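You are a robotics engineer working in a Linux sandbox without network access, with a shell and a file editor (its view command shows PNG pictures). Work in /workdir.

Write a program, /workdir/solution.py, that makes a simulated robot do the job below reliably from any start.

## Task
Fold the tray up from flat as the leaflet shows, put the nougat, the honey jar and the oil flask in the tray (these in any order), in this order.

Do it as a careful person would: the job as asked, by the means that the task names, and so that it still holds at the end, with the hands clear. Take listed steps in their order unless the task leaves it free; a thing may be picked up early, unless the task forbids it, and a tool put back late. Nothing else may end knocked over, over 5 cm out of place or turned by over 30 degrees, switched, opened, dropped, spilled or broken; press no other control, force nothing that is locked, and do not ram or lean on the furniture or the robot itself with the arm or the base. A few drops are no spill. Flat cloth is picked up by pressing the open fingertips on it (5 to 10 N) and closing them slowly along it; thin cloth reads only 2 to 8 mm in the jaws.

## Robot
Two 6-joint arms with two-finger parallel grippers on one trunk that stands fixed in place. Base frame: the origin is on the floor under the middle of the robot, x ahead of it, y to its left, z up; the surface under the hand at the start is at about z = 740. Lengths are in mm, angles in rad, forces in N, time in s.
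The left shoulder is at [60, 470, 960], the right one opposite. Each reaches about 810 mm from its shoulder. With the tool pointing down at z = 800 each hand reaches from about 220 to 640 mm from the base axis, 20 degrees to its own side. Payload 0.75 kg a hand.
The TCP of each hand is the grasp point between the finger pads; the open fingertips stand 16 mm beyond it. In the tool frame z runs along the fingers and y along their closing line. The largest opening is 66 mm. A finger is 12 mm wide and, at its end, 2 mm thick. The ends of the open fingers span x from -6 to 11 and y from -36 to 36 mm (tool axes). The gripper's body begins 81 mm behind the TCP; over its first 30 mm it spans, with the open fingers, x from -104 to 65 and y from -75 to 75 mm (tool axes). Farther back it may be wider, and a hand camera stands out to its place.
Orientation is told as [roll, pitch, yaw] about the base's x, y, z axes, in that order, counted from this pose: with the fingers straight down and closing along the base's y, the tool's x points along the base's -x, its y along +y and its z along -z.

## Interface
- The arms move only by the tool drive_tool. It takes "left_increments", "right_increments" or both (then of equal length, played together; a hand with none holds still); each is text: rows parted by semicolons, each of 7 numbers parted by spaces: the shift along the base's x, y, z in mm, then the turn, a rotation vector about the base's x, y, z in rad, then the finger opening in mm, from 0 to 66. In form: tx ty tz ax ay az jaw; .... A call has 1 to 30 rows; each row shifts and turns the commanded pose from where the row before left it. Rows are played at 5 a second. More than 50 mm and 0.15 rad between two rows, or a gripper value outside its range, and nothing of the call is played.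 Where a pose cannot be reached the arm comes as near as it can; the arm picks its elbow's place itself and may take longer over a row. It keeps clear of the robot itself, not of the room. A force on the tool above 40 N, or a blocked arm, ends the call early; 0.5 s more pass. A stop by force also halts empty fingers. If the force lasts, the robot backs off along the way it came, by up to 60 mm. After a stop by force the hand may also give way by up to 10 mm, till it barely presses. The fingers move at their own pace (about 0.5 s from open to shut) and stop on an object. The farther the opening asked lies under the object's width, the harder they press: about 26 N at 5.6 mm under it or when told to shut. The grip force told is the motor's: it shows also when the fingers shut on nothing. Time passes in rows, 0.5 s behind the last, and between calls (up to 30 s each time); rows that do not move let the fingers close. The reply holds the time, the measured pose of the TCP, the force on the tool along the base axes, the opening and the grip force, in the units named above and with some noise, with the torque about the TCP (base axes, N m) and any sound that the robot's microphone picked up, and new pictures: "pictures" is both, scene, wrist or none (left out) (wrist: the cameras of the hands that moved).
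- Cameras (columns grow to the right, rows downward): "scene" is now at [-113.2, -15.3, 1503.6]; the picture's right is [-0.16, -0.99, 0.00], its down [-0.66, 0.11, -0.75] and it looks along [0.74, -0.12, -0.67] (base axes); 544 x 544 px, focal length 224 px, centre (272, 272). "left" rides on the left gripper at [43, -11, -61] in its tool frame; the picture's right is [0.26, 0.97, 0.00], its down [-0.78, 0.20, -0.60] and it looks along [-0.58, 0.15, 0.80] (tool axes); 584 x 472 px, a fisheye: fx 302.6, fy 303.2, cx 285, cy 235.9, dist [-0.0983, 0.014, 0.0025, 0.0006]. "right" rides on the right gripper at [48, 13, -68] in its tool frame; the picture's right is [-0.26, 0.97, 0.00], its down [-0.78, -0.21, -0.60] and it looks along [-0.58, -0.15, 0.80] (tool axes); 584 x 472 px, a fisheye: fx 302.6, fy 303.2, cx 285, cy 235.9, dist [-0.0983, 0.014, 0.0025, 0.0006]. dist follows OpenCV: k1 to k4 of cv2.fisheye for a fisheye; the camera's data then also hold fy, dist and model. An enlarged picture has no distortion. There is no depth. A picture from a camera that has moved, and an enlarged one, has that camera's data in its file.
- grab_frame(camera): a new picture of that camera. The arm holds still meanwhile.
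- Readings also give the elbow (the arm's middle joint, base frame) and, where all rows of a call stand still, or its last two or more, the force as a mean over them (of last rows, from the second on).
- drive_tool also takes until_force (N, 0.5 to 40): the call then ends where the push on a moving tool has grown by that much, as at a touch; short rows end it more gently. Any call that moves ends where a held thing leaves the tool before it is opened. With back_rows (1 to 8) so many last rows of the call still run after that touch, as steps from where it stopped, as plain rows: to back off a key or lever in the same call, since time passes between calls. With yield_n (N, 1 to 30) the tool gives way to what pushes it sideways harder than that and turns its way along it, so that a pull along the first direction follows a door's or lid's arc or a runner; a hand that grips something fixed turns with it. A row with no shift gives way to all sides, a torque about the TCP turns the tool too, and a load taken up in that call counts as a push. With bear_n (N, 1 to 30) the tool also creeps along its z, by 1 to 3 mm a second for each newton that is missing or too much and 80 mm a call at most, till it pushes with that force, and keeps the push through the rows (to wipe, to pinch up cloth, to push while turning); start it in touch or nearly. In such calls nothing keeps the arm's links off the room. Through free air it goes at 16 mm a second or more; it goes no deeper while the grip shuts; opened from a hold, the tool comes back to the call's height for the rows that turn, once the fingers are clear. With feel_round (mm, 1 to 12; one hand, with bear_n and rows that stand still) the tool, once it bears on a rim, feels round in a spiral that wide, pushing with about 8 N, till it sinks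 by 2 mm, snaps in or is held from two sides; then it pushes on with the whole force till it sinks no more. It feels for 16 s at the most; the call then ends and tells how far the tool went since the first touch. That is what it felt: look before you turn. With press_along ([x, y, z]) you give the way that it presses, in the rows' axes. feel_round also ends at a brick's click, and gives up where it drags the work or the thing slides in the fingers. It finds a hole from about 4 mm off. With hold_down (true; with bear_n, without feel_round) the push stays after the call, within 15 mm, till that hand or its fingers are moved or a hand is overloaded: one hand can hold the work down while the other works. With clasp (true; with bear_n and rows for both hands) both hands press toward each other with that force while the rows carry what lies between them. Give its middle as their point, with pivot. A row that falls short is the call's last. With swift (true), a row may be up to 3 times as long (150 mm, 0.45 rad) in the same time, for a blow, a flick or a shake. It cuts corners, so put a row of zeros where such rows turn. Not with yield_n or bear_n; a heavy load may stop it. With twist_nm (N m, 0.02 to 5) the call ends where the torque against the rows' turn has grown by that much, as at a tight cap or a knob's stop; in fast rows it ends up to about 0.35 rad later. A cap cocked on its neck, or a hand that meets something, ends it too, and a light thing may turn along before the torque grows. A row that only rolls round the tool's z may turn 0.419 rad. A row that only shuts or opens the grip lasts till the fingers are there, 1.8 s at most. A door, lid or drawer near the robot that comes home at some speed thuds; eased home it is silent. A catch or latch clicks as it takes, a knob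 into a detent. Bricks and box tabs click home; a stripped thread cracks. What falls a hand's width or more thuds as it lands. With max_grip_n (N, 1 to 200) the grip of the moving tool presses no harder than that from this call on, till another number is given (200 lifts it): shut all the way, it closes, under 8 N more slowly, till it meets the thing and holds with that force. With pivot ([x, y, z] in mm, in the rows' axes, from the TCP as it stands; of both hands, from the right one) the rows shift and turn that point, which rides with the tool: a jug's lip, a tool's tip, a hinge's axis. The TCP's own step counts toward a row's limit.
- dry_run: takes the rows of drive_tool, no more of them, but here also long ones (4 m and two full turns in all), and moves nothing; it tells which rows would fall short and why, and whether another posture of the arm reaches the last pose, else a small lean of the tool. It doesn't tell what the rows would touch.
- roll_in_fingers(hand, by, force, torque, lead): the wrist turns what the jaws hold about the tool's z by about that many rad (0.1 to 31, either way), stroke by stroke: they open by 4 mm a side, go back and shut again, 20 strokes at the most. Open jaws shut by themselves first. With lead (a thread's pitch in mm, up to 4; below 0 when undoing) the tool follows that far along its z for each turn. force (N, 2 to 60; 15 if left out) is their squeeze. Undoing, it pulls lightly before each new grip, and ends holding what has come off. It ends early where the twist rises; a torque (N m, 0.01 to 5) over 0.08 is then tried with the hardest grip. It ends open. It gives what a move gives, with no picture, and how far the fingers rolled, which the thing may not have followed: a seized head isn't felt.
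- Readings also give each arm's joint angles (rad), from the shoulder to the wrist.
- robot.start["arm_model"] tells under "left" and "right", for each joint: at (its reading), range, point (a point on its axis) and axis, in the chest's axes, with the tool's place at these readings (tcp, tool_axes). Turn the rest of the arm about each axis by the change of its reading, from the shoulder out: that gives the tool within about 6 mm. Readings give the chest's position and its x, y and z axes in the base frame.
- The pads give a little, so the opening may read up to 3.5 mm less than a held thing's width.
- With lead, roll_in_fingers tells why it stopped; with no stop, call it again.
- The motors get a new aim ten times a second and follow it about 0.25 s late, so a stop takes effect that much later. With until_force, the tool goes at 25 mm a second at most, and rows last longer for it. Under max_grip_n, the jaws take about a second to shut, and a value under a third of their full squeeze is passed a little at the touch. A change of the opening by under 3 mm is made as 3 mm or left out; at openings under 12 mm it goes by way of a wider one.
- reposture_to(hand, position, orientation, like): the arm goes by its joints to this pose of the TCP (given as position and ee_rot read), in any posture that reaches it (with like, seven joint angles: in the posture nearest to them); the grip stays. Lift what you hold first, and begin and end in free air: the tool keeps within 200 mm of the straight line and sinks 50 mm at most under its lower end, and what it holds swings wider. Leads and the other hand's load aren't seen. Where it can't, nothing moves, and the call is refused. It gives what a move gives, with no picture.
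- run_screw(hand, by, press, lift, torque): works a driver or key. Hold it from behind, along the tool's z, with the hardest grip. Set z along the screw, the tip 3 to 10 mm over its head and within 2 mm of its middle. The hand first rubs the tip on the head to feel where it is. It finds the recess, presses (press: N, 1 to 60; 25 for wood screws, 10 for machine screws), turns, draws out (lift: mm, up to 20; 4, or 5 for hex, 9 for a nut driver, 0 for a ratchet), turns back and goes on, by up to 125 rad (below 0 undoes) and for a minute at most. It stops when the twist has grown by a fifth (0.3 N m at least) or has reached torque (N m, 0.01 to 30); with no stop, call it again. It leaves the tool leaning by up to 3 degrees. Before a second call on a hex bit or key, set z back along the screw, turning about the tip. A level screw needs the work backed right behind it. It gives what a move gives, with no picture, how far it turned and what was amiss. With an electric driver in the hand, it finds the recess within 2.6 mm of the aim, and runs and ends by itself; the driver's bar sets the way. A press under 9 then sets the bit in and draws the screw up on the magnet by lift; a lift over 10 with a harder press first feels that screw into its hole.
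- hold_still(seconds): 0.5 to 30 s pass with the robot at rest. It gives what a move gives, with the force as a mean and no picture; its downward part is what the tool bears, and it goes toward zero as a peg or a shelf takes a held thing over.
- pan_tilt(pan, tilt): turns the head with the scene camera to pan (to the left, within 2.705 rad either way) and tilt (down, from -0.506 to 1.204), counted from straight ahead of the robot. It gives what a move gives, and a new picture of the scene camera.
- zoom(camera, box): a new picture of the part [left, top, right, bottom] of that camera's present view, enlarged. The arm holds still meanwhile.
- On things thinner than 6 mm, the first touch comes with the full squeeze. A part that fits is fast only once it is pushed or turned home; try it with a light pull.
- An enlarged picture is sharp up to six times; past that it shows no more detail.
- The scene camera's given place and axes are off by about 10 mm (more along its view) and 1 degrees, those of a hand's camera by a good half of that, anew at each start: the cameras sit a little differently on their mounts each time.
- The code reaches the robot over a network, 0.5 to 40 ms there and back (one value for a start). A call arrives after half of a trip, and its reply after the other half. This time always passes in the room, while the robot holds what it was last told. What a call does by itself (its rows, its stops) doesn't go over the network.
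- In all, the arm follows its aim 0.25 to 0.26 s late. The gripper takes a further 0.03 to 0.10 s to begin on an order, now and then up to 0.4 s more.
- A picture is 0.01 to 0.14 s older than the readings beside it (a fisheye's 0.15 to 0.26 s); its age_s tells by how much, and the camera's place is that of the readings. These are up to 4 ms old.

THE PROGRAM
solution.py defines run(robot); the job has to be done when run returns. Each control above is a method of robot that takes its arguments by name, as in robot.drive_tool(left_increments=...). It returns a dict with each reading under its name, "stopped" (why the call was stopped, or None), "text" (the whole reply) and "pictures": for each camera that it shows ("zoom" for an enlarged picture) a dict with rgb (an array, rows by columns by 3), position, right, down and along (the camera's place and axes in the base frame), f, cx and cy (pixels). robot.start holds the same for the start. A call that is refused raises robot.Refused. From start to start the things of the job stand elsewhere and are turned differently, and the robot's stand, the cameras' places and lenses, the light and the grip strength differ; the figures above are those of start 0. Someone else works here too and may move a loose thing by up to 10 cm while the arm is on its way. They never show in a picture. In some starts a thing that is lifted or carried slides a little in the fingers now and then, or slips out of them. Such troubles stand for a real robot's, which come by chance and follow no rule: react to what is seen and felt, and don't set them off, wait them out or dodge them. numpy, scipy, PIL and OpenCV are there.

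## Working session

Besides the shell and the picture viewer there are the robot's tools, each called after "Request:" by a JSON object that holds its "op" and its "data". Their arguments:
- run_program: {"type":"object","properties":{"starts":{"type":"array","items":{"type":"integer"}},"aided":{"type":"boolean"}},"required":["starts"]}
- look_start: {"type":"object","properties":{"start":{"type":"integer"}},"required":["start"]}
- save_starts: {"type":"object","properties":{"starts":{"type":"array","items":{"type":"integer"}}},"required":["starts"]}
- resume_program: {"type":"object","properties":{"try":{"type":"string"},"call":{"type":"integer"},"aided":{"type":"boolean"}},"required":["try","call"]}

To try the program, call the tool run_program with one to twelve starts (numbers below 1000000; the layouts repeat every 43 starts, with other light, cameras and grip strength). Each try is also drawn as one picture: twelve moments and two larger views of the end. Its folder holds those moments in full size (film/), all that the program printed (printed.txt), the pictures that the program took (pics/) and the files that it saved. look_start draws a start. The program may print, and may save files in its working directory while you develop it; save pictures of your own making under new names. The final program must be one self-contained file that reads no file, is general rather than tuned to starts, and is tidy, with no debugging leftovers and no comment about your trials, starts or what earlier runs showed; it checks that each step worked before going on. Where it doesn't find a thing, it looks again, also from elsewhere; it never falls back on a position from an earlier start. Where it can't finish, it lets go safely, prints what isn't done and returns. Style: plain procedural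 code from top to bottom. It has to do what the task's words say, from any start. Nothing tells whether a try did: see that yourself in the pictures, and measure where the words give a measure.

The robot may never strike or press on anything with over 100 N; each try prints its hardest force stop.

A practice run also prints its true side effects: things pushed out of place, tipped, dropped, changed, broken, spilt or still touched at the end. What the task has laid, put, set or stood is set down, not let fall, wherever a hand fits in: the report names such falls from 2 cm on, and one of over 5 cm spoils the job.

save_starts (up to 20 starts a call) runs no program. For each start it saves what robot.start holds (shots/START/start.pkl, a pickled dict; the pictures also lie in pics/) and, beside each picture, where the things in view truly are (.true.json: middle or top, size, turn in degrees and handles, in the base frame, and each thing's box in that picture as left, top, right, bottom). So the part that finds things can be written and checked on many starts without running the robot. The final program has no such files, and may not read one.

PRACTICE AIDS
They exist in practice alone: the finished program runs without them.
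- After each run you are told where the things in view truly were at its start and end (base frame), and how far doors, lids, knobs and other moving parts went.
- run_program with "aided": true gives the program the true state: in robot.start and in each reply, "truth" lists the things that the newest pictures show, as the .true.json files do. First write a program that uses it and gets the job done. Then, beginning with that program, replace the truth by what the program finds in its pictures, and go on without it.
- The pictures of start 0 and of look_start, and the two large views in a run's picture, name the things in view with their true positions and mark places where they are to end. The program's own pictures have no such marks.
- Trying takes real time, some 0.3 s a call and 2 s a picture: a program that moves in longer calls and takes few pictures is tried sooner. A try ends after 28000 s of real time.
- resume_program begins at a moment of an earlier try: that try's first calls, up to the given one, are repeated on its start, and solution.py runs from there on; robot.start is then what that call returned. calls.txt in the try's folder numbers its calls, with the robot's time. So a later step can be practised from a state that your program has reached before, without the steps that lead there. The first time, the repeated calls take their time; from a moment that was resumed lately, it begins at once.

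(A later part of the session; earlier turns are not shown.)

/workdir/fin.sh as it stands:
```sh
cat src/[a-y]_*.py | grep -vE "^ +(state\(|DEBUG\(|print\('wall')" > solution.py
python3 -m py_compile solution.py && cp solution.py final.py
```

```bash
cd /workdir && sh fin.sh && wc solution.py && python3 -m pyflakes solution.py 2>&1 | head; awk 'length>125{print FILENAME": "FNR": "length}' src/*.py; grep -n "print\|#" solution.py | grep -v "^.*# ------" | cut -c1-170; cat src/a_geometry.py src/b_estimate.py
```

```text
 1673  9812 75395 solution.py
python3.13: No module named pyflakes
src/b_estimate.py: 206: 127
src/b_estimate.py: 217: 128
src/e_items.py: 75: 126
src/e_items.py: 92: 205
src/g_ends.py: 42: 126
src/h_carry.py: 75: 128
src/h_carry.py: 80: 128
src/h_carry.py: 104: 126
787:# Each colour's ranges of log(green / red), log(blue / green) and log(red), all less those of the table's wood.
1362:def footprint(item):
1368:    return min(np.maximum(np.linalg.norm(points[:, :2] - other.at, axis=1) - footprint(other),
1545:    tops = [other.height for other in ITEMS if other is not item and np.linalg.norm(at - other.at) < footprint(other) + 85]
1670:        print("Done: the tray is folded, and the nougat, the honey jar and the oil flask are in it.")
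1672:        print("Not done: %s (%s)." % (undone, trouble))
"""Fold a roll-end card tray from its flat blank and stand the nougat, the honey jar and the oil flask in it.

Lengths are in mm. The tray's frame has u along its length (to the robot's left), v across it (toward the robot)
and z up from the table. One running estimate holds the arms' joint offsets, the cameras' mounts, the tray's place
and the angles of its twelve creases; every look at the tray's outline refines it.
"""
import re
from types import SimpleNamespace

import cv2
import numpy as np
from scipy.spatial.transform import Rotation

LEFT, RIGHT = "left", "right"
HANDS = (LEFT, RIGHT)
SIDE = {LEFT: 1, RIGHT: -1}
OTHER = {LEFT: RIGHT, RIGHT: LEFT}
TABLE_Z = 740.0
TABLE = (np.array([0, 0, TABLE_Z]), np.eye(3))
DOWN = np.diag([-1.0, 1.0, -1.0])
OPEN = 66.0
TIP = np.array([2.5, 0.0, 16.0])
CORNER = np.array([7.65, 0.0, 16.0])

S = SimpleNamespace()


class Trouble(Exception):
    """A step did not work and could not be put right."""


# ---------------------------------------------------------------- geometry

def spin(vector):
    angle = np.linalg.norm(vector)
    x, y, z = np.asarray(vector, float) / (angle + 1e-12)
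    k = np.array([[0, -z, y], [z, 0, -x], [-y, x, 0]])
    return np.eye(3) + np.sin(angle) * k + (1 - np.cos(angle)) * k @ k


def spin_of(matrix):
    return Rotation.from_matrix(matrix).as_rotvec()


def about(axis, degrees):
    return spin(np.eye(3)[axis] * np.radians(degrees))


def orthonormal(matrix):
    u, _, v = np.linalg.svd(matrix)
    return u @ v


def unit(vector):
    vector = np.asarray(vector, float)
    return vector / (np.linalg.norm(vector, axis=-1, keepdims=True) + 1e-9)


def project(picture, points, place, axes):
    q = (np.asarray(points, float) - place) @ axes
    if picture.get("model") == "fisheye":
        r = np.hypot(q[..., 0], q[..., 1]) + 1e-9
        angle = np.minimum(np.arctan2(r, q[..., 2]), 2.0)
        scale = angle * np.polyval([*picture["dist"][::-1], 1], angle ** 2) / r
    else:
        scale = 1 / np.maximum(q[..., 2], 1e-3)
    return np.stack([picture["cx"] + picture["f"] * scale * q[..., 0],
                     picture["cy"] + picture.get("fy", picture["f"]) * scale * q[..., 1]], -1)


def sample(image, pixels):
    pixels = np.asarray(pixels, np.float32)
    return cv2.remap(image, pixels[..., 0], pixels[..., 1], cv2.INTER_LINEAR, borderMode=cv2.BORDER_CONSTANT)


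def stated_camera(picture):
    axes = np.array([picture["right"], picture["down"], picture["along"]], float).T
    return np.array(picture["position"], float), orthonormal(axes)


# ---------------------------------------------------------------- the arms' kinematics

JOINTS = [0, 1, 3, 4, 5, 6]


def arm_model(hand):
    told, chest = S.reply["arm_model"][hand], np.array([0, 0, 960.0])
    return SimpleNamespace(at=np.array(told["at"])[JOINTS], points=np.array(told["point"])[JOINTS] + chest,
                           axes=unit(np.array(told["axis"])[JOINTS]), limits=np.array(told["range"])[JOINTS],
                           tcp=np.array(told["tcp"]) + chest, tool=orthonormal(np.array(told["tool_axes"]).T))


def forward(hand, q):
    """The tool's place, its axes and its Jacobian at the joint angles q."""
    arm = S.arm[hand]
    turn, shift, points, axes = np.eye(3), np.zeros(3), [], []
    for point, axis, angle in zip(arm.points, arm.axes, q - arm.at):
        points.append(turn @ point + shift)
        axes.append(turn @ axis)
        step = spin(axis * angle)
        shift, turn = shift + turn @ (point - step @ point), turn @ step
    place = turn @ arm.tcp + shift
    return place, turn @ arm.tool, np.vstack([np.cross(axes, place - np.array(points)).T, np.transpose(axes)])


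def inverse(hand, place, axes, q):
    weight = np.array([1, 1, 1, 200, 200, 200.0])
    for _ in range(30):
        p, r, jacobian = forward(hand, q)
        error = np.r_[place - p, spin_of(axes @ r.T)] * weight
        if np.linalg.norm(error) < 0.01:
            break
        jacobian = jacobian * weight[:, None]
        step = np.linalg.solve(jacobian.T @ jacobian + np.eye(6), jacobian.T @ error)
        q = q + step * min(1, 0.4 / (abs(step).max() + 1e-12))
    return q


def read_pose(hand):
    turn = Rotation.from_euler("xyz", S.reply[hand + "_ee_rot"]).as_matrix()
    return np.array(S.reply[hand + "_position"], float), turn @ DOWN


def read_joints(hand):
    return inverse(hand, *read_pose(hand), np.array(S.reply[hand + "_joint angles"])[JOINTS])


# ---------------------------------------------------------------- the card

CARD = 3.0
HALF_LENGTH, HALF_WIDTH, WALL_HEIGHT, EAR_ROOT = 118.2, 66.5, 53.2, 114.9
WALL = {1: 0, -1: 1}
EAR = {(1, 1): 2, (1, -1): 3, (-1, 1): 4, (-1, -1): 5}
END = {1: 6, -1: 9}
BASE = 12


def blank_panels():
    """For each panel its outline in the flat, its parent, a point on its crease and the crease's axis."""
    panels = []
    for side in WALL:
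        outline = [(-EAR_ROOT, 66.5), (EAR_ROOT, 66.5), (EAR_ROOT, 119.7), (-EAR_ROOT, 119.7)]
        panels.append((np.array(outline) * [1, side], BASE, (0, HALF_WIDTH * side, 1.5), (side, 0, 0)))
    for end, side in EAR:
        outline = [(EAR_ROOT, 69.3), (173, 69.3), (176.5, 73), (176.5, 101), (152, 114.5), (EAR_ROOT, 117.5)]
        panels.append((np.array(outline) * [end, side], WALL[side], (EAR_ROOT * end, 0, 1.5), (0, -end, 0)))
    for end, first in END.items():
        strips = ((HALF_LENGTH, 171.4, 68, 68), (171.4, 178.1, 64, 64), (178.1, 229, 63.8, 61))
        for (near, far, a, b), parent in zip(strips, (BASE, first, first + 1)):
            outline = [(near, -a), (far, -b), (far, b), (near, a)]
            panels.append((np.array(outline) * [end, 1], parent, (near * end, 0, 1.5), (0, -end, 0)))
    corners = np.array([(-1, -1), (1, -1), (1, 1), (-1, 1)]) * [HALF_LENGTH, HALF_WIDTH]
    return panels + [(corners, BASE, (0, 0, 0), (0, 0, 0))]


def rim_points(panels):
    """Points along all panels' edges: their panel, their place in the flat and their outward normal."""
    owners, points, normals = [], [], []
    for index, (outline, *_) in enumerate(panels):
        for a, b in zip(outline, np.roll(outline, -1, 0)):
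            normal = unit([a[1] - b[1], b[0] - a[0], 0])
            normal *= np.sign(normal[:2] @ (a - outline.mean(0)))
            count = max(1, int(np.linalg.norm(b - a) / 5))
            for p in a + np.outer(np.arange(count) + 0.5, b - a) / count:
                if not (abs(p[0]) > 228.9 and 20 < abs(p[1]) < 50):
                    owners.append(index)
                    points.append([*p, 0])
                    normals.append(normal)
    return np.array(owners), np.array(points), np.array(normals)


PANELS = blank_panels()
RIM = rim_points(PANELS)


def panel_frames(angles):
    turns, shifts = np.tile(np.eye(3), (13, 1, 1)), np.zeros((13, 3))
    for index, (_, parent, crease, axis) in enumerate(PANELS[:BASE]):
        fold = spin(np.radians(angles[index]) * np.array(axis))
        turns[index] = turns[parent] @ fold
        shifts[index] = shifts[parent] + turns[parent] @ (crease - fold @ crease)
    return turns, shifts


def folded(frames, owners, points):
    return np.einsum("nij,nj->ni", frames[0][owners], points) + frames[1][owners]


def card_mask(picture, place, axes, angles, scale=2):
    """Where a camera at this pose in the tray's frame would see the card's faces."""
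    mask = np.zeros(np.array(picture["rgb"].shape[:2]) * scale, np.uint8)
    share = np.linspace(0, 1, 10, endpoint=False)[None, :, None]
    for (outline, *_), turn, shift in zip(PANELS, *panel_frames(angles)):
        flat = (outline[:, None] * (1 - share) + np.roll(outline, -1, 0)[:, None] * share).reshape(-1, 2)
        face = CARD * ((place - shift) @ turn[:, 2] > CARD / 2)
        pixels = project(picture, np.c_[flat, np.full(len(flat), face)] @ turn.T + shift, place, axes)
        cv2.fillPoly(mask, [np.round(((np.clip(pixels, -3000, 3000) + 0.5) * scale - 0.5) * 8).astype(np.int32)],
                     1, shift=3)
    return mask


def silhouette(picture, place, axes, angles):
    """The rim points that should show against the table: panel, place in the flat, pixel, outward normal."""
    frames = panel_frames(angles)
    owners, points, normals = RIM
    faces = ((place - frames[1]) * frames[0][:, :, 2]).sum(1) > CARD / 2
    points = points + np.outer(faces[owners], [0, 0, CARD])
    pixels, along, beyond = (project(picture, folded(frames, owners, points + step), place, axes)
                             for step in (0, np.cross(normals, [0, 0, 1.0]), normals))
    outward = unit((along - pixels)[:, ::-1] * [-1, 1])
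    outward *= np.sign(((beyond - pixels) * outward).sum(1))[:, None]
    probes = pixels[:, None] + outward[:, None] * np.array([-4, -2, 2, 5, 9])[:, None]
    covered = sample(card_mask(picture, place, axes, angles), probes * 2 + 0.5)
    keep = (covered == [1, 1, 0, 0, 0]).all(1) & (pixels > 4).all(1)
    keep &= (pixels < np.array(picture["rgb"].shape[1::-1]) - 4).all(1)
    return owners[keep], points[keep], pixels[keep], outward[keep]


def card_edges(image, pixels, outward, reach):
    """How far along each normal pale card gives way to brown wood, and whether it does."""
    steps = np.arange(-reach - 4, reach + 4.1, 0.5)
    colours = sample(image, pixels[:, None] + outward[:, None] * steps[:, None])
    inside, outside = colours[:, :-16], colours[:, 16:]
    fall = colours[:, 6:-10, 2] - colours[:, 10:-6, 2]
    fits = (outside[..., 0] > 1.45 * outside[..., 2]) & (outside[..., 0] > 25)
    fits &= (inside[..., 2] > 0.6 * inside[..., 0]) & (inside[..., 2] > 1.6 * outside[..., 2])
    rows, best = np.arange(len(pixels)), (fall * fits).argmax(1)
    found = ((fall * fits)[rows, best] > 12) & (best > 0) & (best < fall.shape[1] - 1)
    before, peak, after = (fall[rows, np.clip(best + k, 0, fall.shape[1] - 1)] for k in (-1, 0, 1))
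    fine = np.clip((before - after) / np.minimum(before - 2 * peak + after, -1e-3) / 2, -1, 1)
    return steps[8:-8][best] + fine / 2, found


def fit_card(picture, place, axes, angles, spread, change, widest):
    """Refine 18 corrections to the camera's pose in the tray's frame and to the creases' angles on the card's outline.

    Gives the corrections, their covariance and the panels of the edge points that agree.
    """
    image = cv2.GaussianBlur(picture["rgb"].astype(np.float32), (0, 0), 0.8)
    nudges = np.diag([0.1] * 3 + [1e-3] * 3 + [0.1] * 12)
    prior, reach = np.linalg.inv(spread), None

    def across(c):
        seen = project(picture, folded(panel_frames(angles + c[6:]), owners, points),
                       place + c[:3], spin(c[3:6]) @ axes)
        return ((seen - pixels) * outward).sum(1)

    for _ in range(12):
        owners, points, pixels, outward = silhouette(picture, place + change[:3], spin(change[3:6]) @ axes,
                                                     angles + change[6:])
        if len(owners) < 10:
            break
        slopes = np.stack([across(change + nudge) / nudge.sum() for nudge in nudges], 1)
        doubt = 3 * np.sqrt(((slopes @ spread) * slopes).sum(1)) + 3
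        last = reach == 3
        reach = max(3, int(min(doubt.max(), widest) if reach is None else reach * 0.65))
        offsets, found = card_edges(image, pixels, outward, reach)
        found &= abs(offsets) < doubt + 3
        width, start = max(0.7, reach / 4), change
        for _ in range(4):
            misses = slopes @ (change - start) - offsets
            weights = found / (1 + (misses / width) ** 2) / (2 * width) ** 2
            posterior = np.linalg.inv(prior + slopes.T @ (slopes * weights[:, None]))
            change = change - posterior @ (slopes.T @ (weights * misses) + prior @ change)
        if last:
            return change, posterior, owners[found & (abs(misses) < 1.5)]
    return np.zeros(18), spread, np.zeros(0, int)


# ---------------------------------------------------------------- the running estimate

OFFSETS = {LEFT: slice(0, 6), RIGHT: slice(12, 18)}
MOUNT = {LEFT: slice(6, 12), RIGHT: slice(18, 24), "scene": slice(24, 30)}
TRAY, ANGLES = slice(30, 33), slice(33, 45)
MOUNT_BIAS = np.array([-0.3, 0.0, 0.6])


def start_estimate():
    arm = [0.02, 0.015, 0.015, 0.05, 0.04, 0.05] + [8.0] * 3 + [0.01] * 3
    S.x = np.zeros(45)
    S.cov = np.diag(np.square(arm + arm + [10.0] * 3 + [0.02] * 3 + [20, 20, 0.1] + [0.1] * 12))
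    S.mount, S.blue = {}, dict.fromkeys(MOUNT, 1.0)
    for hand in HANDS:
        (place, axes), (tcp, tool) = stated_camera(S.reply["pictures"][hand]), read_pose(hand)
        S.mount[hand] = (tool.T @ (place - tcp), tool.T @ axes)


def assume(indices, values, doubt):
    """Forget what is known of these entries of the estimate and take these values for them."""
    indices = np.arange(len(S.x))[indices]
    S.x[indices] = values
    S.cov[indices], S.cov[:, indices] = 0, 0
    S.cov[indices, indices] = np.square(doubt)


def crease(index):
    return ANGLES.start + index


def tray_may_have_moved(shift=3.0, turn=0.02):
    S.cov[TRAY, TRAY] += np.diag([shift, shift, turn]) ** 2


def tray_frame(tray=None):
    along, left, yaw = S.x[TRAY] if tray is None else tray
    return np.array([along, left, TABLE_Z]), spin([0, 0, yaw])


def in_tray(places, tray=None):
    """Places on the table as u and v."""
    origin, turn = tray_frame(tray)
    return (np.asarray(places)[..., :2] - origin[:2]) @ turn[:2, :2]


def camera_pose(picture, x=None):
    x = S.x if x is None else x
    name = picture["camera"]
    mount = x[MOUNT[name]]
    if name == "scene":
        place, axes = stated_camera(picture)
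        return place + mount[:3], spin(mount[3:]) @ axes
    tcp, tool, _ = forward(name, picture["joints"] + x[OFFSETS[name]])
    lens = TIP + spin(mount[3:]) @ (S.mount[name][0] + mount[:3] - TIP)
    return tcp + tool @ lens, tool @ spin(mount[3:]) @ S.mount[name][1]


def camera_over_tray(picture, x=None, tray=None):
    (place, axes), (origin, turn) = camera_pose(picture, x), tray_frame(tray)
    return turn.T @ (place - origin), turn.T @ axes


def learn_from(picture, seen_at=None):
    """Update the estimate from the card's outline, perhaps found elsewhere; gives the panels of the edge points that agree."""
    place, axes = camera_over_tray(picture)

    def moved(x, tray):
        p, a = camera_over_tray(picture, x, tray)
        return np.r_[p - place, spin_of(a @ axes.T), x[ANGLES] - S.x[ANGLES]]

    slopes = np.stack([moved(x, x[TRAY]) for x in S.x + np.eye(len(S.x)) * 1e-4], 1) / 1e-4
    spread = slopes @ S.cov @ slopes.T + np.diag(np.square([0.5] * 3 + [0.003] * 3 + [0.1] * 12))
    change, posterior, agreeing = fit_card(picture, place, axes, S.x[ANGLES], spread, moved(S.x, seen_at),
                                           48 if seen_at is None else 16)
    DEBUG('learn', picture['camera'], len(agreeing), change.round(1)[:3], np.degrees(change[3:6]).round(1), change[6:].round(0))
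    if len(agreeing) >= 20:
        gain = S.cov @ slopes.T @ np.linalg.inv(spread)
        S.x, S.cov = S.x + gain @ change, S.cov - gain @ (spread - posterior) @ gain.T
    return agreeing


def balanced(picture, camera):
    """A picture with its camera's name, and with that camera's colour cast taken out."""
    return dict(picture, camera=camera, rgb=picture["rgb"] * np.float32([1, 1, S.blue[camera]]))


def learn_cast(picture):
    """Scale a camera's blue so that the flat blank has the same hue in all cameras."""
    points = [(u, v, CARD) for u in range(-200, 201, 10) for v in range(-40, 41, 10)]
    red, _, blue = sample(picture["rgb"], project(picture, points, *camera_over_tray(picture))[None])[0].T
    lit = red > 0.6 * red.max()
    S.blue[picture["camera"]] *= np.clip(0.82 / np.median(blue[lit] / red[lit]), 0.7, 1.4)
    DEBUG('cast', S.blue)


def card_or_wood(rgb):
    """For each pixel 1 where it shows pale card, -1 where it shows wood, and 0 elsewhere."""
    red, _, blue = cv2.GaussianBlur(rgb.astype(np.float32), (0, 0), 1).transpose(2, 0, 1)
    pale = blue > 0.62 * red
    pale &= red > 0.42 * np.percentile(red, 98)
    return pale * 1.0 - ((red > 1.7 * blue) & (red > 25))


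def recognise(picture, first, shapes, doubt):
    """Take that one of several shapes of the creases from the first on which covers card best and leaves wood bare."""
    signs, (place, axes), angles, scores = card_or_wood(picture["rgb"]), camera_over_tray(picture), S.x[ANGLES].copy(), []
    shapes = np.array(shapes, float).reshape(len(shapes), -1)
    indices = first + np.arange(shapes.shape[1])
    for shape in shapes:
        angles[indices] = shape
        scores.append((signs * card_mask(picture, place, axes, angles, 1)).sum())
    scores[0] += 250
    DEBUG('recognise', first, np.round(np.array(scores) - scores[0]))
    assume(crease(indices), shapes[np.argmax(scores)], doubt)
    learn_from(picture)
    return S.x[crease(indices)]


def fingertip_outline():
    """Points on the open fingertips' outline in the tool's frame, their tangents and a point inside each finger."""
    rows = []
    for side in (1, -1):
        inner = np.array([-2.65, side * 33.5, 16])
        for start, tangent, lengths in ((inner, [-0.31, side * 0.08, -1], np.arange(2, 26, 2.0)),
                                        (inner, [1.0, 0, 0], np.arange(1.5, 9, 0.8)),
                                        (inner + [10.3, side * 1.8, 0], [0.2, side * 0.46, -1], np.arange(2, 26, 2.0))):
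            rows += [(start + length * np.array(tangent), tangent, [2.5, side * 36, 4]) for length in lengths]
    return np.array(rows).transpose(1, 0, 2)


def learn_mount(picture):
    """Find a hand camera's place on its gripper from the dark open fingertips against the card."""
    hand = picture["camera"]
    place, axes = S.mount[hand]
    points, tangents, inside = fingertip_outline()
    image = cv2.GaussianBlur(np.log(picture["rgb"][..., 0].astype(np.float32) + 10), (0, 0), 0.7)
    pixels = project(picture, points, place, axes)
    outward = unit((project(picture, points + tangents / 2, place, axes) - pixels)[:, ::-1] * [-1, 1])
    outward *= np.sign(((pixels - project(picture, inside, place, axes)) * outward).sum(1))[:, None]
    grid = np.stack(np.meshgrid(*[np.arange(-21, 21.1, 1.4)] * 3), -1).reshape(-1, 3)
    tried = project(picture, points[None, ::2] - grid[:, None], place, axes)
    contrast = sample(image, tried + 2.5 * outward[::2]) - sample(image, tried - 2.5 * outward[::2])
    shift = grid[np.clip(contrast, -0.3, 0.5).sum(1).argmax()]
    for reach in (5, 3, 2):
        pixels, steps = project(picture, points, place + shift, axes), np.arange(-reach - 1, reach + 1.1, 0.25)
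        light = np.exp(sample(image, pixels[:, None] + outward[:, None] * steps[:, None]))
        rise = light[:, 8:] - light[:, :-8]
        offsets = steps[4:-4][rise.argmax(1)]
        found = (rise.max(1) > 10) & (abs(offsets) < reach)
        slopes = np.stack([((project(picture, points, place + shift + nudge, axes) - pixels) * outward).sum(1) / 0.1
                           for nudge in np.eye(3) * 0.1], 1)
        change = np.zeros(3)
        for _ in range(4):
            weights = found / (1 + (slopes @ change - offsets) ** 2)
            change = np.linalg.solve(slopes.T @ (slopes * weights[:, None]) + np.eye(3), slopes.T @ (weights * offsets))
        shift = shift + change
    if (found & (abs(slopes @ change - offsets) < 1)).sum() < 30:
        return False
    assume(np.arange(3) + MOUNT[hand].start, shift + MOUNT_BIAS, 0.6)
    return True
```

```bash
cd /workdir && cat src/f_walls.py src/g_ends.py
```

```text
# ---------------------------------------------------------------- the blank and its long walls

CORNERS = {LEFT: CORNER, RIGHT: CORNER}
ACROSS = np.array([0.0, 1.0, 0.0])
FIRM = 25
TILT_NUDGES = (0, -0.6, 0.6, -1.2, 1.2, 0)


def stand_back(*hands):
    travel_both({hand: [goal([200 * SIDE[hand], 0, 200], leaning([SIDE[hand], 0], 15, -40 * SIDE[hand]))]
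                 for hand in hands}, TIPS)


def slide_blank():
    """Draw the flat blank under two fingertips to where both arms reach all its sides."""
    across = 0 if abs(S.x[TRAY][0] - BENCH[0]) < 65 else 93 * np.sign(S.x[TRAY][0] - BENCH[0])
    square = spin([0, 0, BENCH[2] - S.x[TRAY][2]])
    for height in (70, 12):
        travel_both({hand: [goal([145 * side, across, height], square @ leaning([side, 0], 15, -50 * side), 0)]
                     for hand, side in SIDE.items()}, CORNERS)
    press(CORNERS, 14)
    for _ in range(4):
        start = S.x[TRAY].copy()
        shift, turn = np.r_[(BENCH - start)[:2], 0], BENCH[2] - start[2]
        if np.linalg.norm(shift) < 8 and abs(turn) < 0.035:
            break
        shares, ways = np.linspace(0, 1, int(max(np.linalg.norm(shift), abs(turn) * 170) / 8) + 3), {}
        for hand in HANDS:
            settle(hand)
            arm = aimed(hand, CORNER, TABLE)[0] - [*start[:2], 0]
            track = [[*start[:2], 0] + shift * share + spin([0, 0, turn * share]) @ arm for share in shares]
            ways[hand] = [goal(b, force=4.5 * unit(b - a) + [0, 0, -9]) for a, b in zip(track, track[1:])]
            ways[hand].append(goal(force=[0, 0, -9]))
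        before = [where(hand, CORNER, TABLE)[0][:2] for hand in HANDS]
        drive(ways, CORNERS, 20, TABLE)
        after = [where(hand, CORNER, TABLE)[0][:2] for hand in HANDS]
        turn = np.arctan2(*(after[0] - after[1])[::-1]) - np.arctan2(*(before[0] - before[1])[::-1])
        middle = np.mean(after, 0) + spin([0, 0, turn])[:2, :2] @ (start[:2] - np.mean(before, 0))
        assume(TRAY, [*middle, start[2] + turn], [6, 6, 0.04])
        for hand in HANDS:
            look(hand)
    for hand in HANDS:
        rise(hand, 70)
    tray_may_have_moved()


def astride(hand, out, tilt=0, lean=22):
    """Tool axes that close along an outward direction of the tray, with their top tilted that way."""
    square = leaning([SIDE[hand], 0], lean, -90 * SIDE[hand]) if out[1] else leaning([1, 0], 0)
    return spin(np.cross([0, 0, 1], out) * np.radians(tilt)) @ square


def hold_down(hand, u, v, axes, newtons=FIRM):
    travel(hand, [goal([u, v, max(75, aimed(hand)[0][2])], axes, 0), goal([u, v, 14])], CORNER)
    press({hand: CORNER}, newtons)


def grip_force(hand):
    return S.reply[hand + "_gripper_force"]


def inner_tip(hand, out):
    return fingertip(astride(hand, out), -out, width(hand))


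def nip(hand, out, edge, tilt):
    """Bear on the card with the inner fingertip and, with that one at rest, close the outer one on the card's edge."""
    inner = inner_tip(hand, out)
    press({hand: inner}, FIRM)
    settle(hand)
    at = aimed(hand, inner)[0]
    gap = edge - out @ at - 1
    work(hand, [goal(at - out * (width(hand) - gap) / 2, jaw=gap - 1, rows=3), goal()], inner, max_grip_n=13)
    bear({hand: inner})
    work(hand, [goal(axes=astride(hand, out, 1), jaw=gap - 4.5, rows=3)], inner_tip(hand, out))
    bear({hand: inner_tip(hand, out)})
    work(hand, [goal(jaw=gap - 8, rows=3), goal(axes=astride(hand, out, tilt), rows=3)], inner_tip(hand, out))
    bear({hand: inner_tip(hand, out)})
    return grip_force(hand) > 3


def rock(tilts, out, by):
    """Tilt the nipping hands inward about their inner fingertips, which bends the card up; tells if it stayed nipped."""
    for tilt in range(4, by + 1, 4):
        for hand in tilts:
            settle(hand)
            feel(hand)
        drive({hand: [goal(axes=astride(hand, out, first - tilt), jaw=46, force=[0, 0, -FIRM] - 2 * out, rows=2)]
               for hand, first in tilts.items()}, {hand: inner_tip(hand, out) for hand in tilts}, 6)
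    wait(4)
    return min(grip_force(hand) for hand in tilts) > 3


def ease_off(*hands):
    """Stop pressing before the jaws open, or they would drag the card along."""
    for hand in hands:
        settle(hand)
    drive({hand: [goal(force=[0, 0, -2], rows=2)] for hand in hands}, TIPS, 6)
    for hand in hands:
        if felt(hand)[2] > 12:
            travel(hand, [goal(aimed(hand)[0] + [0, 0, (felt(hand)[2] - 5) / 3], rows=2)])
    drive({hand: [goal(jaw=width(hand) + 4, force=NO_FORCE, rows=2)] for hand in hands}, TIPS, 6)


def let_go(*hands):
    ease_off(*hands)
    travel_both({hand: [goal(aimed(hand)[0] + [0, 0, 3], jaw=width(hand) + 25, rows=3)] for hand in hands}, TIPS)
    for hand in hands:
        rise(hand, 100)
    tray_may_have_moved(4)


def lean_on(hand, newtons):
    """Bear down on what the jaws hold."""
    settle(hand)
    S.order[hand].force, S.order[hand].trim = np.array([0.0, 0, -newtons]), np.array([0.0, 0, newtons])
    bear({hand: TIP})


def loosen_wall(side, nudge):
    """Bend a long wall up from flat, far enough for it to stay clear of the table.

    Each hand stands astride the wall, nips it between its edge and the base, and rocks it up. A nip on the flat edge
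    lasts for a few degrees only, so the hands take turns until both have a finger well below the edge.
    """
    out, edge = np.array([0.0, side, 0]), HALF_WIDTH + WALL_HEIGHT
    axes = {LEFT: astride(LEFT, out, 3 + nudge), RIGHT: astride(RIGHT, out, 2 + nudge)}
    inner = {hand: fingertip(axes[hand], -out) for hand in HANDS}
    at = {hand: np.array([75 * SIDE[hand], 57 * side, 0]) for hand in HANDS}
    travel_both({hand: [goal(at[hand] + [0, 0, 90], axes[hand], OPEN), goal(at[hand] + [0, 0, 35])]
                 for hand in HANDS}, inner)
    for hand in HANDS:
        look(hand)
    for hand in HANDS:
        arrive(hand, at[hand] + [0, 0, 9], axes[hand], inner[hand], 2)
    held = nip(LEFT, out, edge, -4) and nip(RIGHT, out, edge, 1)
    if held:
        ease_off(LEFT)
        work(RIGHT, [goal(axes=astride(RIGHT, out, -3), rows=2)], inner_tip(RIGHT, out))
        travel(LEFT, [goal(at[LEFT] + [0, 0, 8], jaw=OPEN, rows=2), goal(axes=astride(LEFT, out, 1.5 + nudge))], inner[LEFT])
        held = nip(LEFT, out, edge, 1) and rock({LEFT: 1, RIGHT: -3}, out, 24)
    let_go(LEFT, RIGHT)
    assume([crease(WALL[side])], 17, 5)
    state('loose %s' % held)
    return held


def behind_edge(angle, radius, depth=10):
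    """Where a fingertip holds a flap at this angle, with depth of it below the edge: outward and up from the crease."""
    turn, slope = np.radians(angle), np.radians(max(angle, 85))
    edge = radius * np.array([np.cos(turn), np.sin(turn)]) + 1.5 * np.array([np.sin(turn), 1 - np.cos(turn)])
    return edge - depth * np.array([np.cos(slope), np.sin(slope)])


def raise_wall(side, top):
    """Hook a loosened long wall with the right hand's outer finger and bend it far past upright, so that it stays."""
    out = np.array([0.0, side, 0])
    axes = astride(RIGHT, out, lean=28)
    outer = fingertip(axes, out, 52)

    def on_arc(angle, newtons, clear=0):
        reach, up = behind_edge(angle, WALL_HEIGHT, 10 if clear == 0 else 13)
        slope = np.radians(max(angle, 70))
        return goal(np.array([-30, side * (HALF_WIDTH + reach + clear), max(up, 5)]),
                    force=newtons * np.array([0, -side * np.sin(slope), np.cos(slope)]))

    travel(RIGHT, [goal([-75, 126 * side, 75], axes, 52)], outer)
    look(RIGHT)
    hold_down(LEFT, 20, -20 * side, astride(LEFT, out, lean=30))
    look(RIGHT)
    first = S.x[crease(WALL[side])]
    start = on_arc(first, 0, 8).at
    travel(RIGHT, [goal([*start[:2], 75]), goal(start + [0, 0, 8])], outer)
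    arrive(RIGHT, start, axes, outer, 2)
    work(RIGHT, [on_arc(first, 3), on_arc(first + 3, 5)], outer)
    for angle in [a for a in (35, 50, 70, 90, 110, 122, 128, 134, 138, *range(140, 156, 2)) if first + 8 < a <= top] + [top]:
        drive({RIGHT: [on_arc(angle, 6)], LEFT: [goal(force=[0, 4 * side, -FIRM])]}, {RIGHT: outer, LEFT: CORNER}, 6)
        if np.linalg.norm(felt(RIGHT)) > 30 or S.stopped:
            break
        insist(RIGHT)
        feel(LEFT)
    wait(6)
    state('top',RIGHT,outer)
    drive({RIGHT: [on_arc(back, 0) for back in np.linspace(angle, 65, 9)], LEFT: [goal(force=[0, 0, -FIRM])]},
          {RIGHT: outer, LEFT: CORNER}, 12)
    rise(RIGHT, 90)
    rise(LEFT, 90)
    state('back',RIGHT,outer)


def view_end(hand):
    travel(hand, [goal([205 * SIDE[hand], 0, 125], astride(hand, ACROSS, lean=15), OPEN)])
    tray_may_have_moved()
    for index in WALL.values():
        S.cov[crease(index), crease(index)] += 4 ** 2
    return photograph(hand)


def fold_wall(side, top):
    angle = 0
    for nudge in TILT_NUDGES:
        if angle > 9 or loosen_wall(side, nudge):
            raise_wall(side, top)
        angle = recognise(view_end(RIGHT), WALL[side], [80, 0, 14, 28, 42, 56], 6)[0]
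        print('wall', round(angle))
        if angle > 66:
            return
    raise Trouble("a long wall does not stand up")


# ---------------------------------------------------------------- the ears and the ends

LEAD = np.array([-2.65, 0.0, 16.0])


def hold_base(hand, u, lean):
    """Hold the tray by its base, from above its walls."""
    axes = leaning([SIDE[hand], 0], lean)
    travel(hand, [goal([u, 0, 100], axes, 0)], CORNER)
    hold_down(hand, u, 0, axes)


def crack_ear(hand, side):
    """Draw an ear in with the outer fingertip, low down, where the pull does not tip the wall over."""
    end, axes = SIDE[hand], astride(hand, side * ACROSS, 12, 25)

    def stop(u, outer, gap, height=22):
        return goal(np.array([u * end, side * (outer - gap / 2), height + (gap - 40) / 10]), axes, gap - 1)

    travel(hand, [stop(160, 112, 60, 90), stop(155, 102, 60, 45)], LEAD)
    arrive(hand, stop(152, 92, 60).at, axes, LEAD, 3)
    work(hand, [stop(152, 62, 52), stop(149, 44, 44), stop(138, 29, 36), stop(122, 25, 30), stop(112, 25, 30)], LEAD)
    wait(2)
    state(f'cracked',hand,LEAD)
    travel(hand, [stop(140, 25, 30), stop(180, 25, 30, 30)], LEAD, 10)


def iron_ear(hand, side):
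    """Sweep an ear round with the inner finger, far enough for it to spring back to square; tells if the finger got there.

    The outer finger passes wide of the wall's corner and then closes in to back the wall.
    """
    end, axes = SIDE[hand], astride(hand, side * ACROSS, lean=25)

    def stop(u, inner, gap, newtons=0):
        return goal(np.array([u * end, side * (inner + gap / 2), 32]), axes, gap - 1, np.array([-newtons * end, 0, 0]))

    travel(hand, [stop(180, 44, 60)], LEAD, 12)
    work(hand, [stop(150, 40, 60), stop(135, 35, 60, 2)], LEAD, max_grip_n=20)
    for u, inner, gap in ((122, 34, 60), (110, 34, 60), (98, 36, 54), (91, 37, 44), (85, 38, 36), (79, 41, 27), (79, 41, 27)):
        if work(hand, [stop(u, inner, gap, 2)], LEAD):
            insist(hand)
        if where(hand, LEAD)[0][0] * end > u + 14:
            break
    wait(5)
    ironed = where(hand, LEAD)[0][0] * end < 85
    state(f'ironed g{grip_force(hand)}',hand,LEAD)
    travel(hand, [stop(87, 39, 29), stop(98, 38, 31), stop(125, 38, 34)] if ironed else [stop(150, 38, 56)], LEAD, 8)
    rise(hand, 100)
    return ironed


def fold_ears(hand):
    """Fold both ears at this hand's end of the tray, while the other hand holds the base."""
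    stand_back(hand)
    hold_base(OTHER[hand], -10 * SIDE[hand], 25)
    learn_from(view_end(hand))
    for side in (-1, 1):
        index = EAR[SIDE[hand], side]
        for _ in range(3):
            if S.x[crease(index)] < 35:
                crack_ear(hand, side)
            ironed = iron_ear(hand, side)
            assume([crease(index)], 86, 5)
            picture = view_end(hand)
            learn_from(picture)
            if recognise(picture, index, [86, 0, 15, 30], 5)[0] > 70 and ironed:
                break
        else:
            raise Trouble("an ear does not fold in")
        state('ear')
    rise(OTHER[hand], 100)


def on_flap(end, outer, top, inner, radius):
    """A point behind an end's inner wall, this far from its crease, with the end's three creases at these angles."""
    angles = np.zeros(12)
    angles[END[end]:END[end] + 3] = outer, top, inner
    return folded(panel_frames(angles), [END[end] + 2], np.array([[(178.1 + radius) * end, 0, 0]]))[0]


def loosen_flap(hand, tilt):
    """Nip an end's flat flap by its edge and bend the inner wall up a little, so that a fingertip gets under it."""
    end = SIDE[hand]
    out = np.array([end, 0.0, 0])
    axes = astride(hand, out, tilt)
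    inner = fingertip(axes, -out)
    travel(hand, [goal([166.5 * end, 5, 100], axes, OPEN), goal([166.5 * end, 5, 40])], inner)
    look(hand)
    arrive(hand, [166.5 * end, 5, 9], axes, inner, 2)
    held = nip(hand, out, 229, -4) and rock({hand: -4}, out, 20)
    let_go(hand)
    assume(crease(END[end]) + np.arange(3), [0.5, 1, 6], [1, 2, 3])
    state('loose')
    return held


def lift_flap(hand):
    """Work a slanting fingertip under an end's loosened flap and curl it up, so that it stays standing."""
    end, axes = SIDE[hand], leaning([SIDE[hand], 0], 45)
    tip = TIP + [0, np.sign(axes[0, 1]) * end * 18, 0]
    travel(hand, [goal([240 * end, 0, 110], axes, 35), goal([240 * end, 0, 35])], tip)
    look(hand)
    arrive(hand, [237 * end, 0, 6], axes, tip, 2)
    work(hand, [goal([232 * end, 0, 2.5], rows=2), goal([216 * end, 0, 2.5], force=[-2 * end, 0, 0], rows=4)], tip)
    work(hand, [goal([213 * end, 0, 12], force=[-3 * end, 0, 1], rows=3), goal([209 * end, 0, 25], rows=3)], tip)
    work(hand, [goal(on_flap(end, outer, 11, 11, 36), force=NO_FORCE) for outer in np.linspace(13, 88, 16)], tip)
    wait(4)
    travel(hand, [goal(on_flap(end, 88 * s, 11 * s, 11 * s, 36 + 30 * (1 - s))) for s in np.linspace(1, 0.35, 8)], tip, 12)
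    travel(hand, [goal([240 * end, 0, 130])], tip)


def hold_wall(hand):
    """Hold the tray down by its far wall, pinched just short of upright, so that the end rolls in past it."""
    other = OTHER[hand]
    axes, at = astride(hand, -ACROSS, 1.2, 25), np.array([40 * SIDE[hand], -HALF_WIDTH - 0.5, 28])
    travel(hand, [goal(at + [25 * SIDE[hand], 0, 70], axes, OPEN)])
    hold_base(other, 45 * SIDE[other], 20)
    look(hand)
    arrive(hand, at, axes, TIP, 2)
    work(hand, [goal(jaw=30, rows=3), goal(jaw=0, rows=3), goal(rows=4)], max_grip_n=25)
    assume([crease(WALL[-1])], 88, 2)
    lean_on(hand, 22)
    rise(other, 100)
    state('held',hand)


def backing(hand, gap, tilt, height, u=120.5, force=NO_FORCE):
    """The goal that puts the outer fingertip behind an end's outer wall, with the jaws this far apart."""
    out = np.array([SIDE[hand], 0.0, 0])
    axes = astride(hand, out, tilt)
    at = u * out + [0, 0, height] - np.sign(axes[:, 1] @ out) * axes[:, 1] * gap / 2
    return goal(at, axes, gap - 1, np.array(force, float), 3)


def curl_flap(hand):
    """Push the standing flap over with the inner finger, close to the wall top, so that this takes a full set."""
    end = SIDE[hand]
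    out = np.array([end, 0.0, 0])
    axes = astride(hand, out, 20)
    inner = TIP - np.sign(axes[:, 1] @ out) * np.array([0, 28.5, 0])
    travel(hand, [goal([225 * end, 0, 130], axes, 54), goal([205 * end, 0, 75])], inner)
    for pose in ((70, 7, 8, 18), (90, 12, 10, 15), (91, 38, 12, 13), (91, 62, 15, 11), (91, 80, 15, 10)):
        arrive(hand, on_flap(end, *pose), axes, inner, 2.5)
    travel(hand, [goal(on_flap(end, 91, 102, 15, 10), force=[0, 0, -4], rows=4), goal(rows=2)], inner)
    state(f'iron',hand,inner,(110*end,0,50),40)


def raise_curl(hand):
    """Raise an end that has sprung open again with the outer finger, and lay the inner one on its inner wall."""
    travel(hand, [backing(hand, 55, 35, 110, 170), backing(hand, 55, 35, 42, 170)])
    for step in (backing(hand, 55, 35, 42), backing(hand, 36, 25, 44)):
        travel(hand, [step], step=8)
        arrive(hand, step.at, step.axes, TIP, 2)
    state(f'raised',hand,TIP,(110*SIDE[hand],0,50),40)


def roll_end(hand):
    """Stroke the inner wall down with the inner finger, while the outer one backs the outer wall."""
    for gap, tilt, height, u in ((30, 16, 38, 123), (30, 10, 33, 120.5), (29, 4, 27, 120.5), (27, -3, 22, 120.5)):
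        travel(hand, [backing(hand, gap, tilt, height, u), goal()], step=6, max_grip_n=200)
    state(f'rolled',hand,TIP,(110*SIDE[hand],0,50),40)


def catch_tabs(hand):
    """Pinch the two walls together and rock the pinch, which draws the tabs over the base and into their slots.

    The grip is let off by degrees, so that the tabs have time to drop. Gives the pinch's joint angles.
    """
    end, clicks = SIDE[hand], S.clicks
    out = np.array([end, 0.0, 0])
    work(hand, [goal(jaw=0, rows=6)])
    for back in (6, 9, 12, 14):
        for tilt in (back, -8):
            step = backing(hand, width(hand) + 1, tilt, 19)
            work(hand, [goal(step.at, step.axes, rows=4), goal(rows=2)])
        state(f'tilt {back} g{grip_force(hand):.0f}',hand,TIP,(110*end,0,50),40)
        if S.clicks > clicks:
            break
    settle(hand)
    work(hand, [goal(axes=astride(hand, out, -3), force=NO_FORCE, rows=3)])
    pinch = read_joints(hand)
    for newtons in (8, 4, 2):
        work(hand, [goal(aimed(hand)[0] - [0, 0, 0.5], rows=8)], max_grip_n=newtons)
    state(f'eased g{grip_force(hand):.0f}',hand,TIP,(110*end,0,50),40)
    work(hand, [goal(jaw=14, rows=4)], max_grip_n=200)
    let_go(hand)
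    return pinch


def seat_tabs(hand, pinch):
    """Press the wall top down, above where it was pinched, which drives the tabs into their slots."""
    at, axes = np.r_[pose_at(hand, pinch)[0][:2] - [SIDE[hand], 0], 65], astride(hand, ACROSS, lean=5)
    travel(hand, [goal(at + [0, 0, 35], axes, 60)])
    arrive(hand, at, axes, TIP, 1.2)
    press({hand: TIP}, 28, 57)
    wait(1)
    state('seated',hand,TIP,(110*SIDE[hand],0,50),40)
    rise(hand, 100)


FLAT, STANDING, CURLED, CLOSED = (0.5, 1, 6), (48, 2, 9), (52, 43, 62), (89.5, 83, 96)


def end_shape(hand, *shapes):
    """Which of these shapes an end is seen to have; the first is the likely one."""
    travel(hand, [goal([175 * SIDE[hand], 60, 150], leaning([SIDE[hand], 0], 8), OPEN)])
    known = S.x.copy(), S.cov.copy()
    seen = recognise(photograph(hand), END[SIDE[hand]], shapes, 5)
    shape = min(shapes, key=lambda shape: np.linalg.norm(seen - shape))
    if shape == CLOSED:
        S.x, S.cov = known
        assume(crease(END[SIDE[hand]]) + np.arange(3), CLOSED, 0.5)
    state(f'shape {seen.round()} :')
    return shape


def stand_flap(hand):
    for tries, nudge in enumerate(TILT_NUDGES * 2, 1):
        if loosen_flap(hand, 2.7 + nudge) or tries % 3 == 0:
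            lift_flap(hand)
            if end_shape(hand, STANDING, FLAT) == STANDING:
                return True
    return False


def lock_flap(hand):
    for curl in [curl_flap] + [raise_curl] * 3:
        clicks = S.clicks
        curl(hand)
        roll_end(hand)
        pinch = catch_tabs(hand)
        for presses in range(4):
            if end_shape(hand, CLOSED, STANDING, CURLED) != CLOSED:
                break
            if presses == 3 or presses and S.clicks >= clicks + 2:
                return True
            seat_tabs(hand, pinch)
    return False


def close_end(hand):
    """Raise an end wall, roll it over the ears and lock its tabs, while the other hand holds the tray."""
    stand_back(hand)
    hold_wall(OTHER[hand])
    closed = stand_flap(hand) and lock_flap(hand)
    let_go(OTHER[hand])
    if not closed:
        raise Trouble("an end wall does not close")
    assume([crease(EAR[SIDE[hand], side]) for side in WALL], 89.5, 0.5)
    assume([crease(index) for index in WALL.values()], 89, 1)
```

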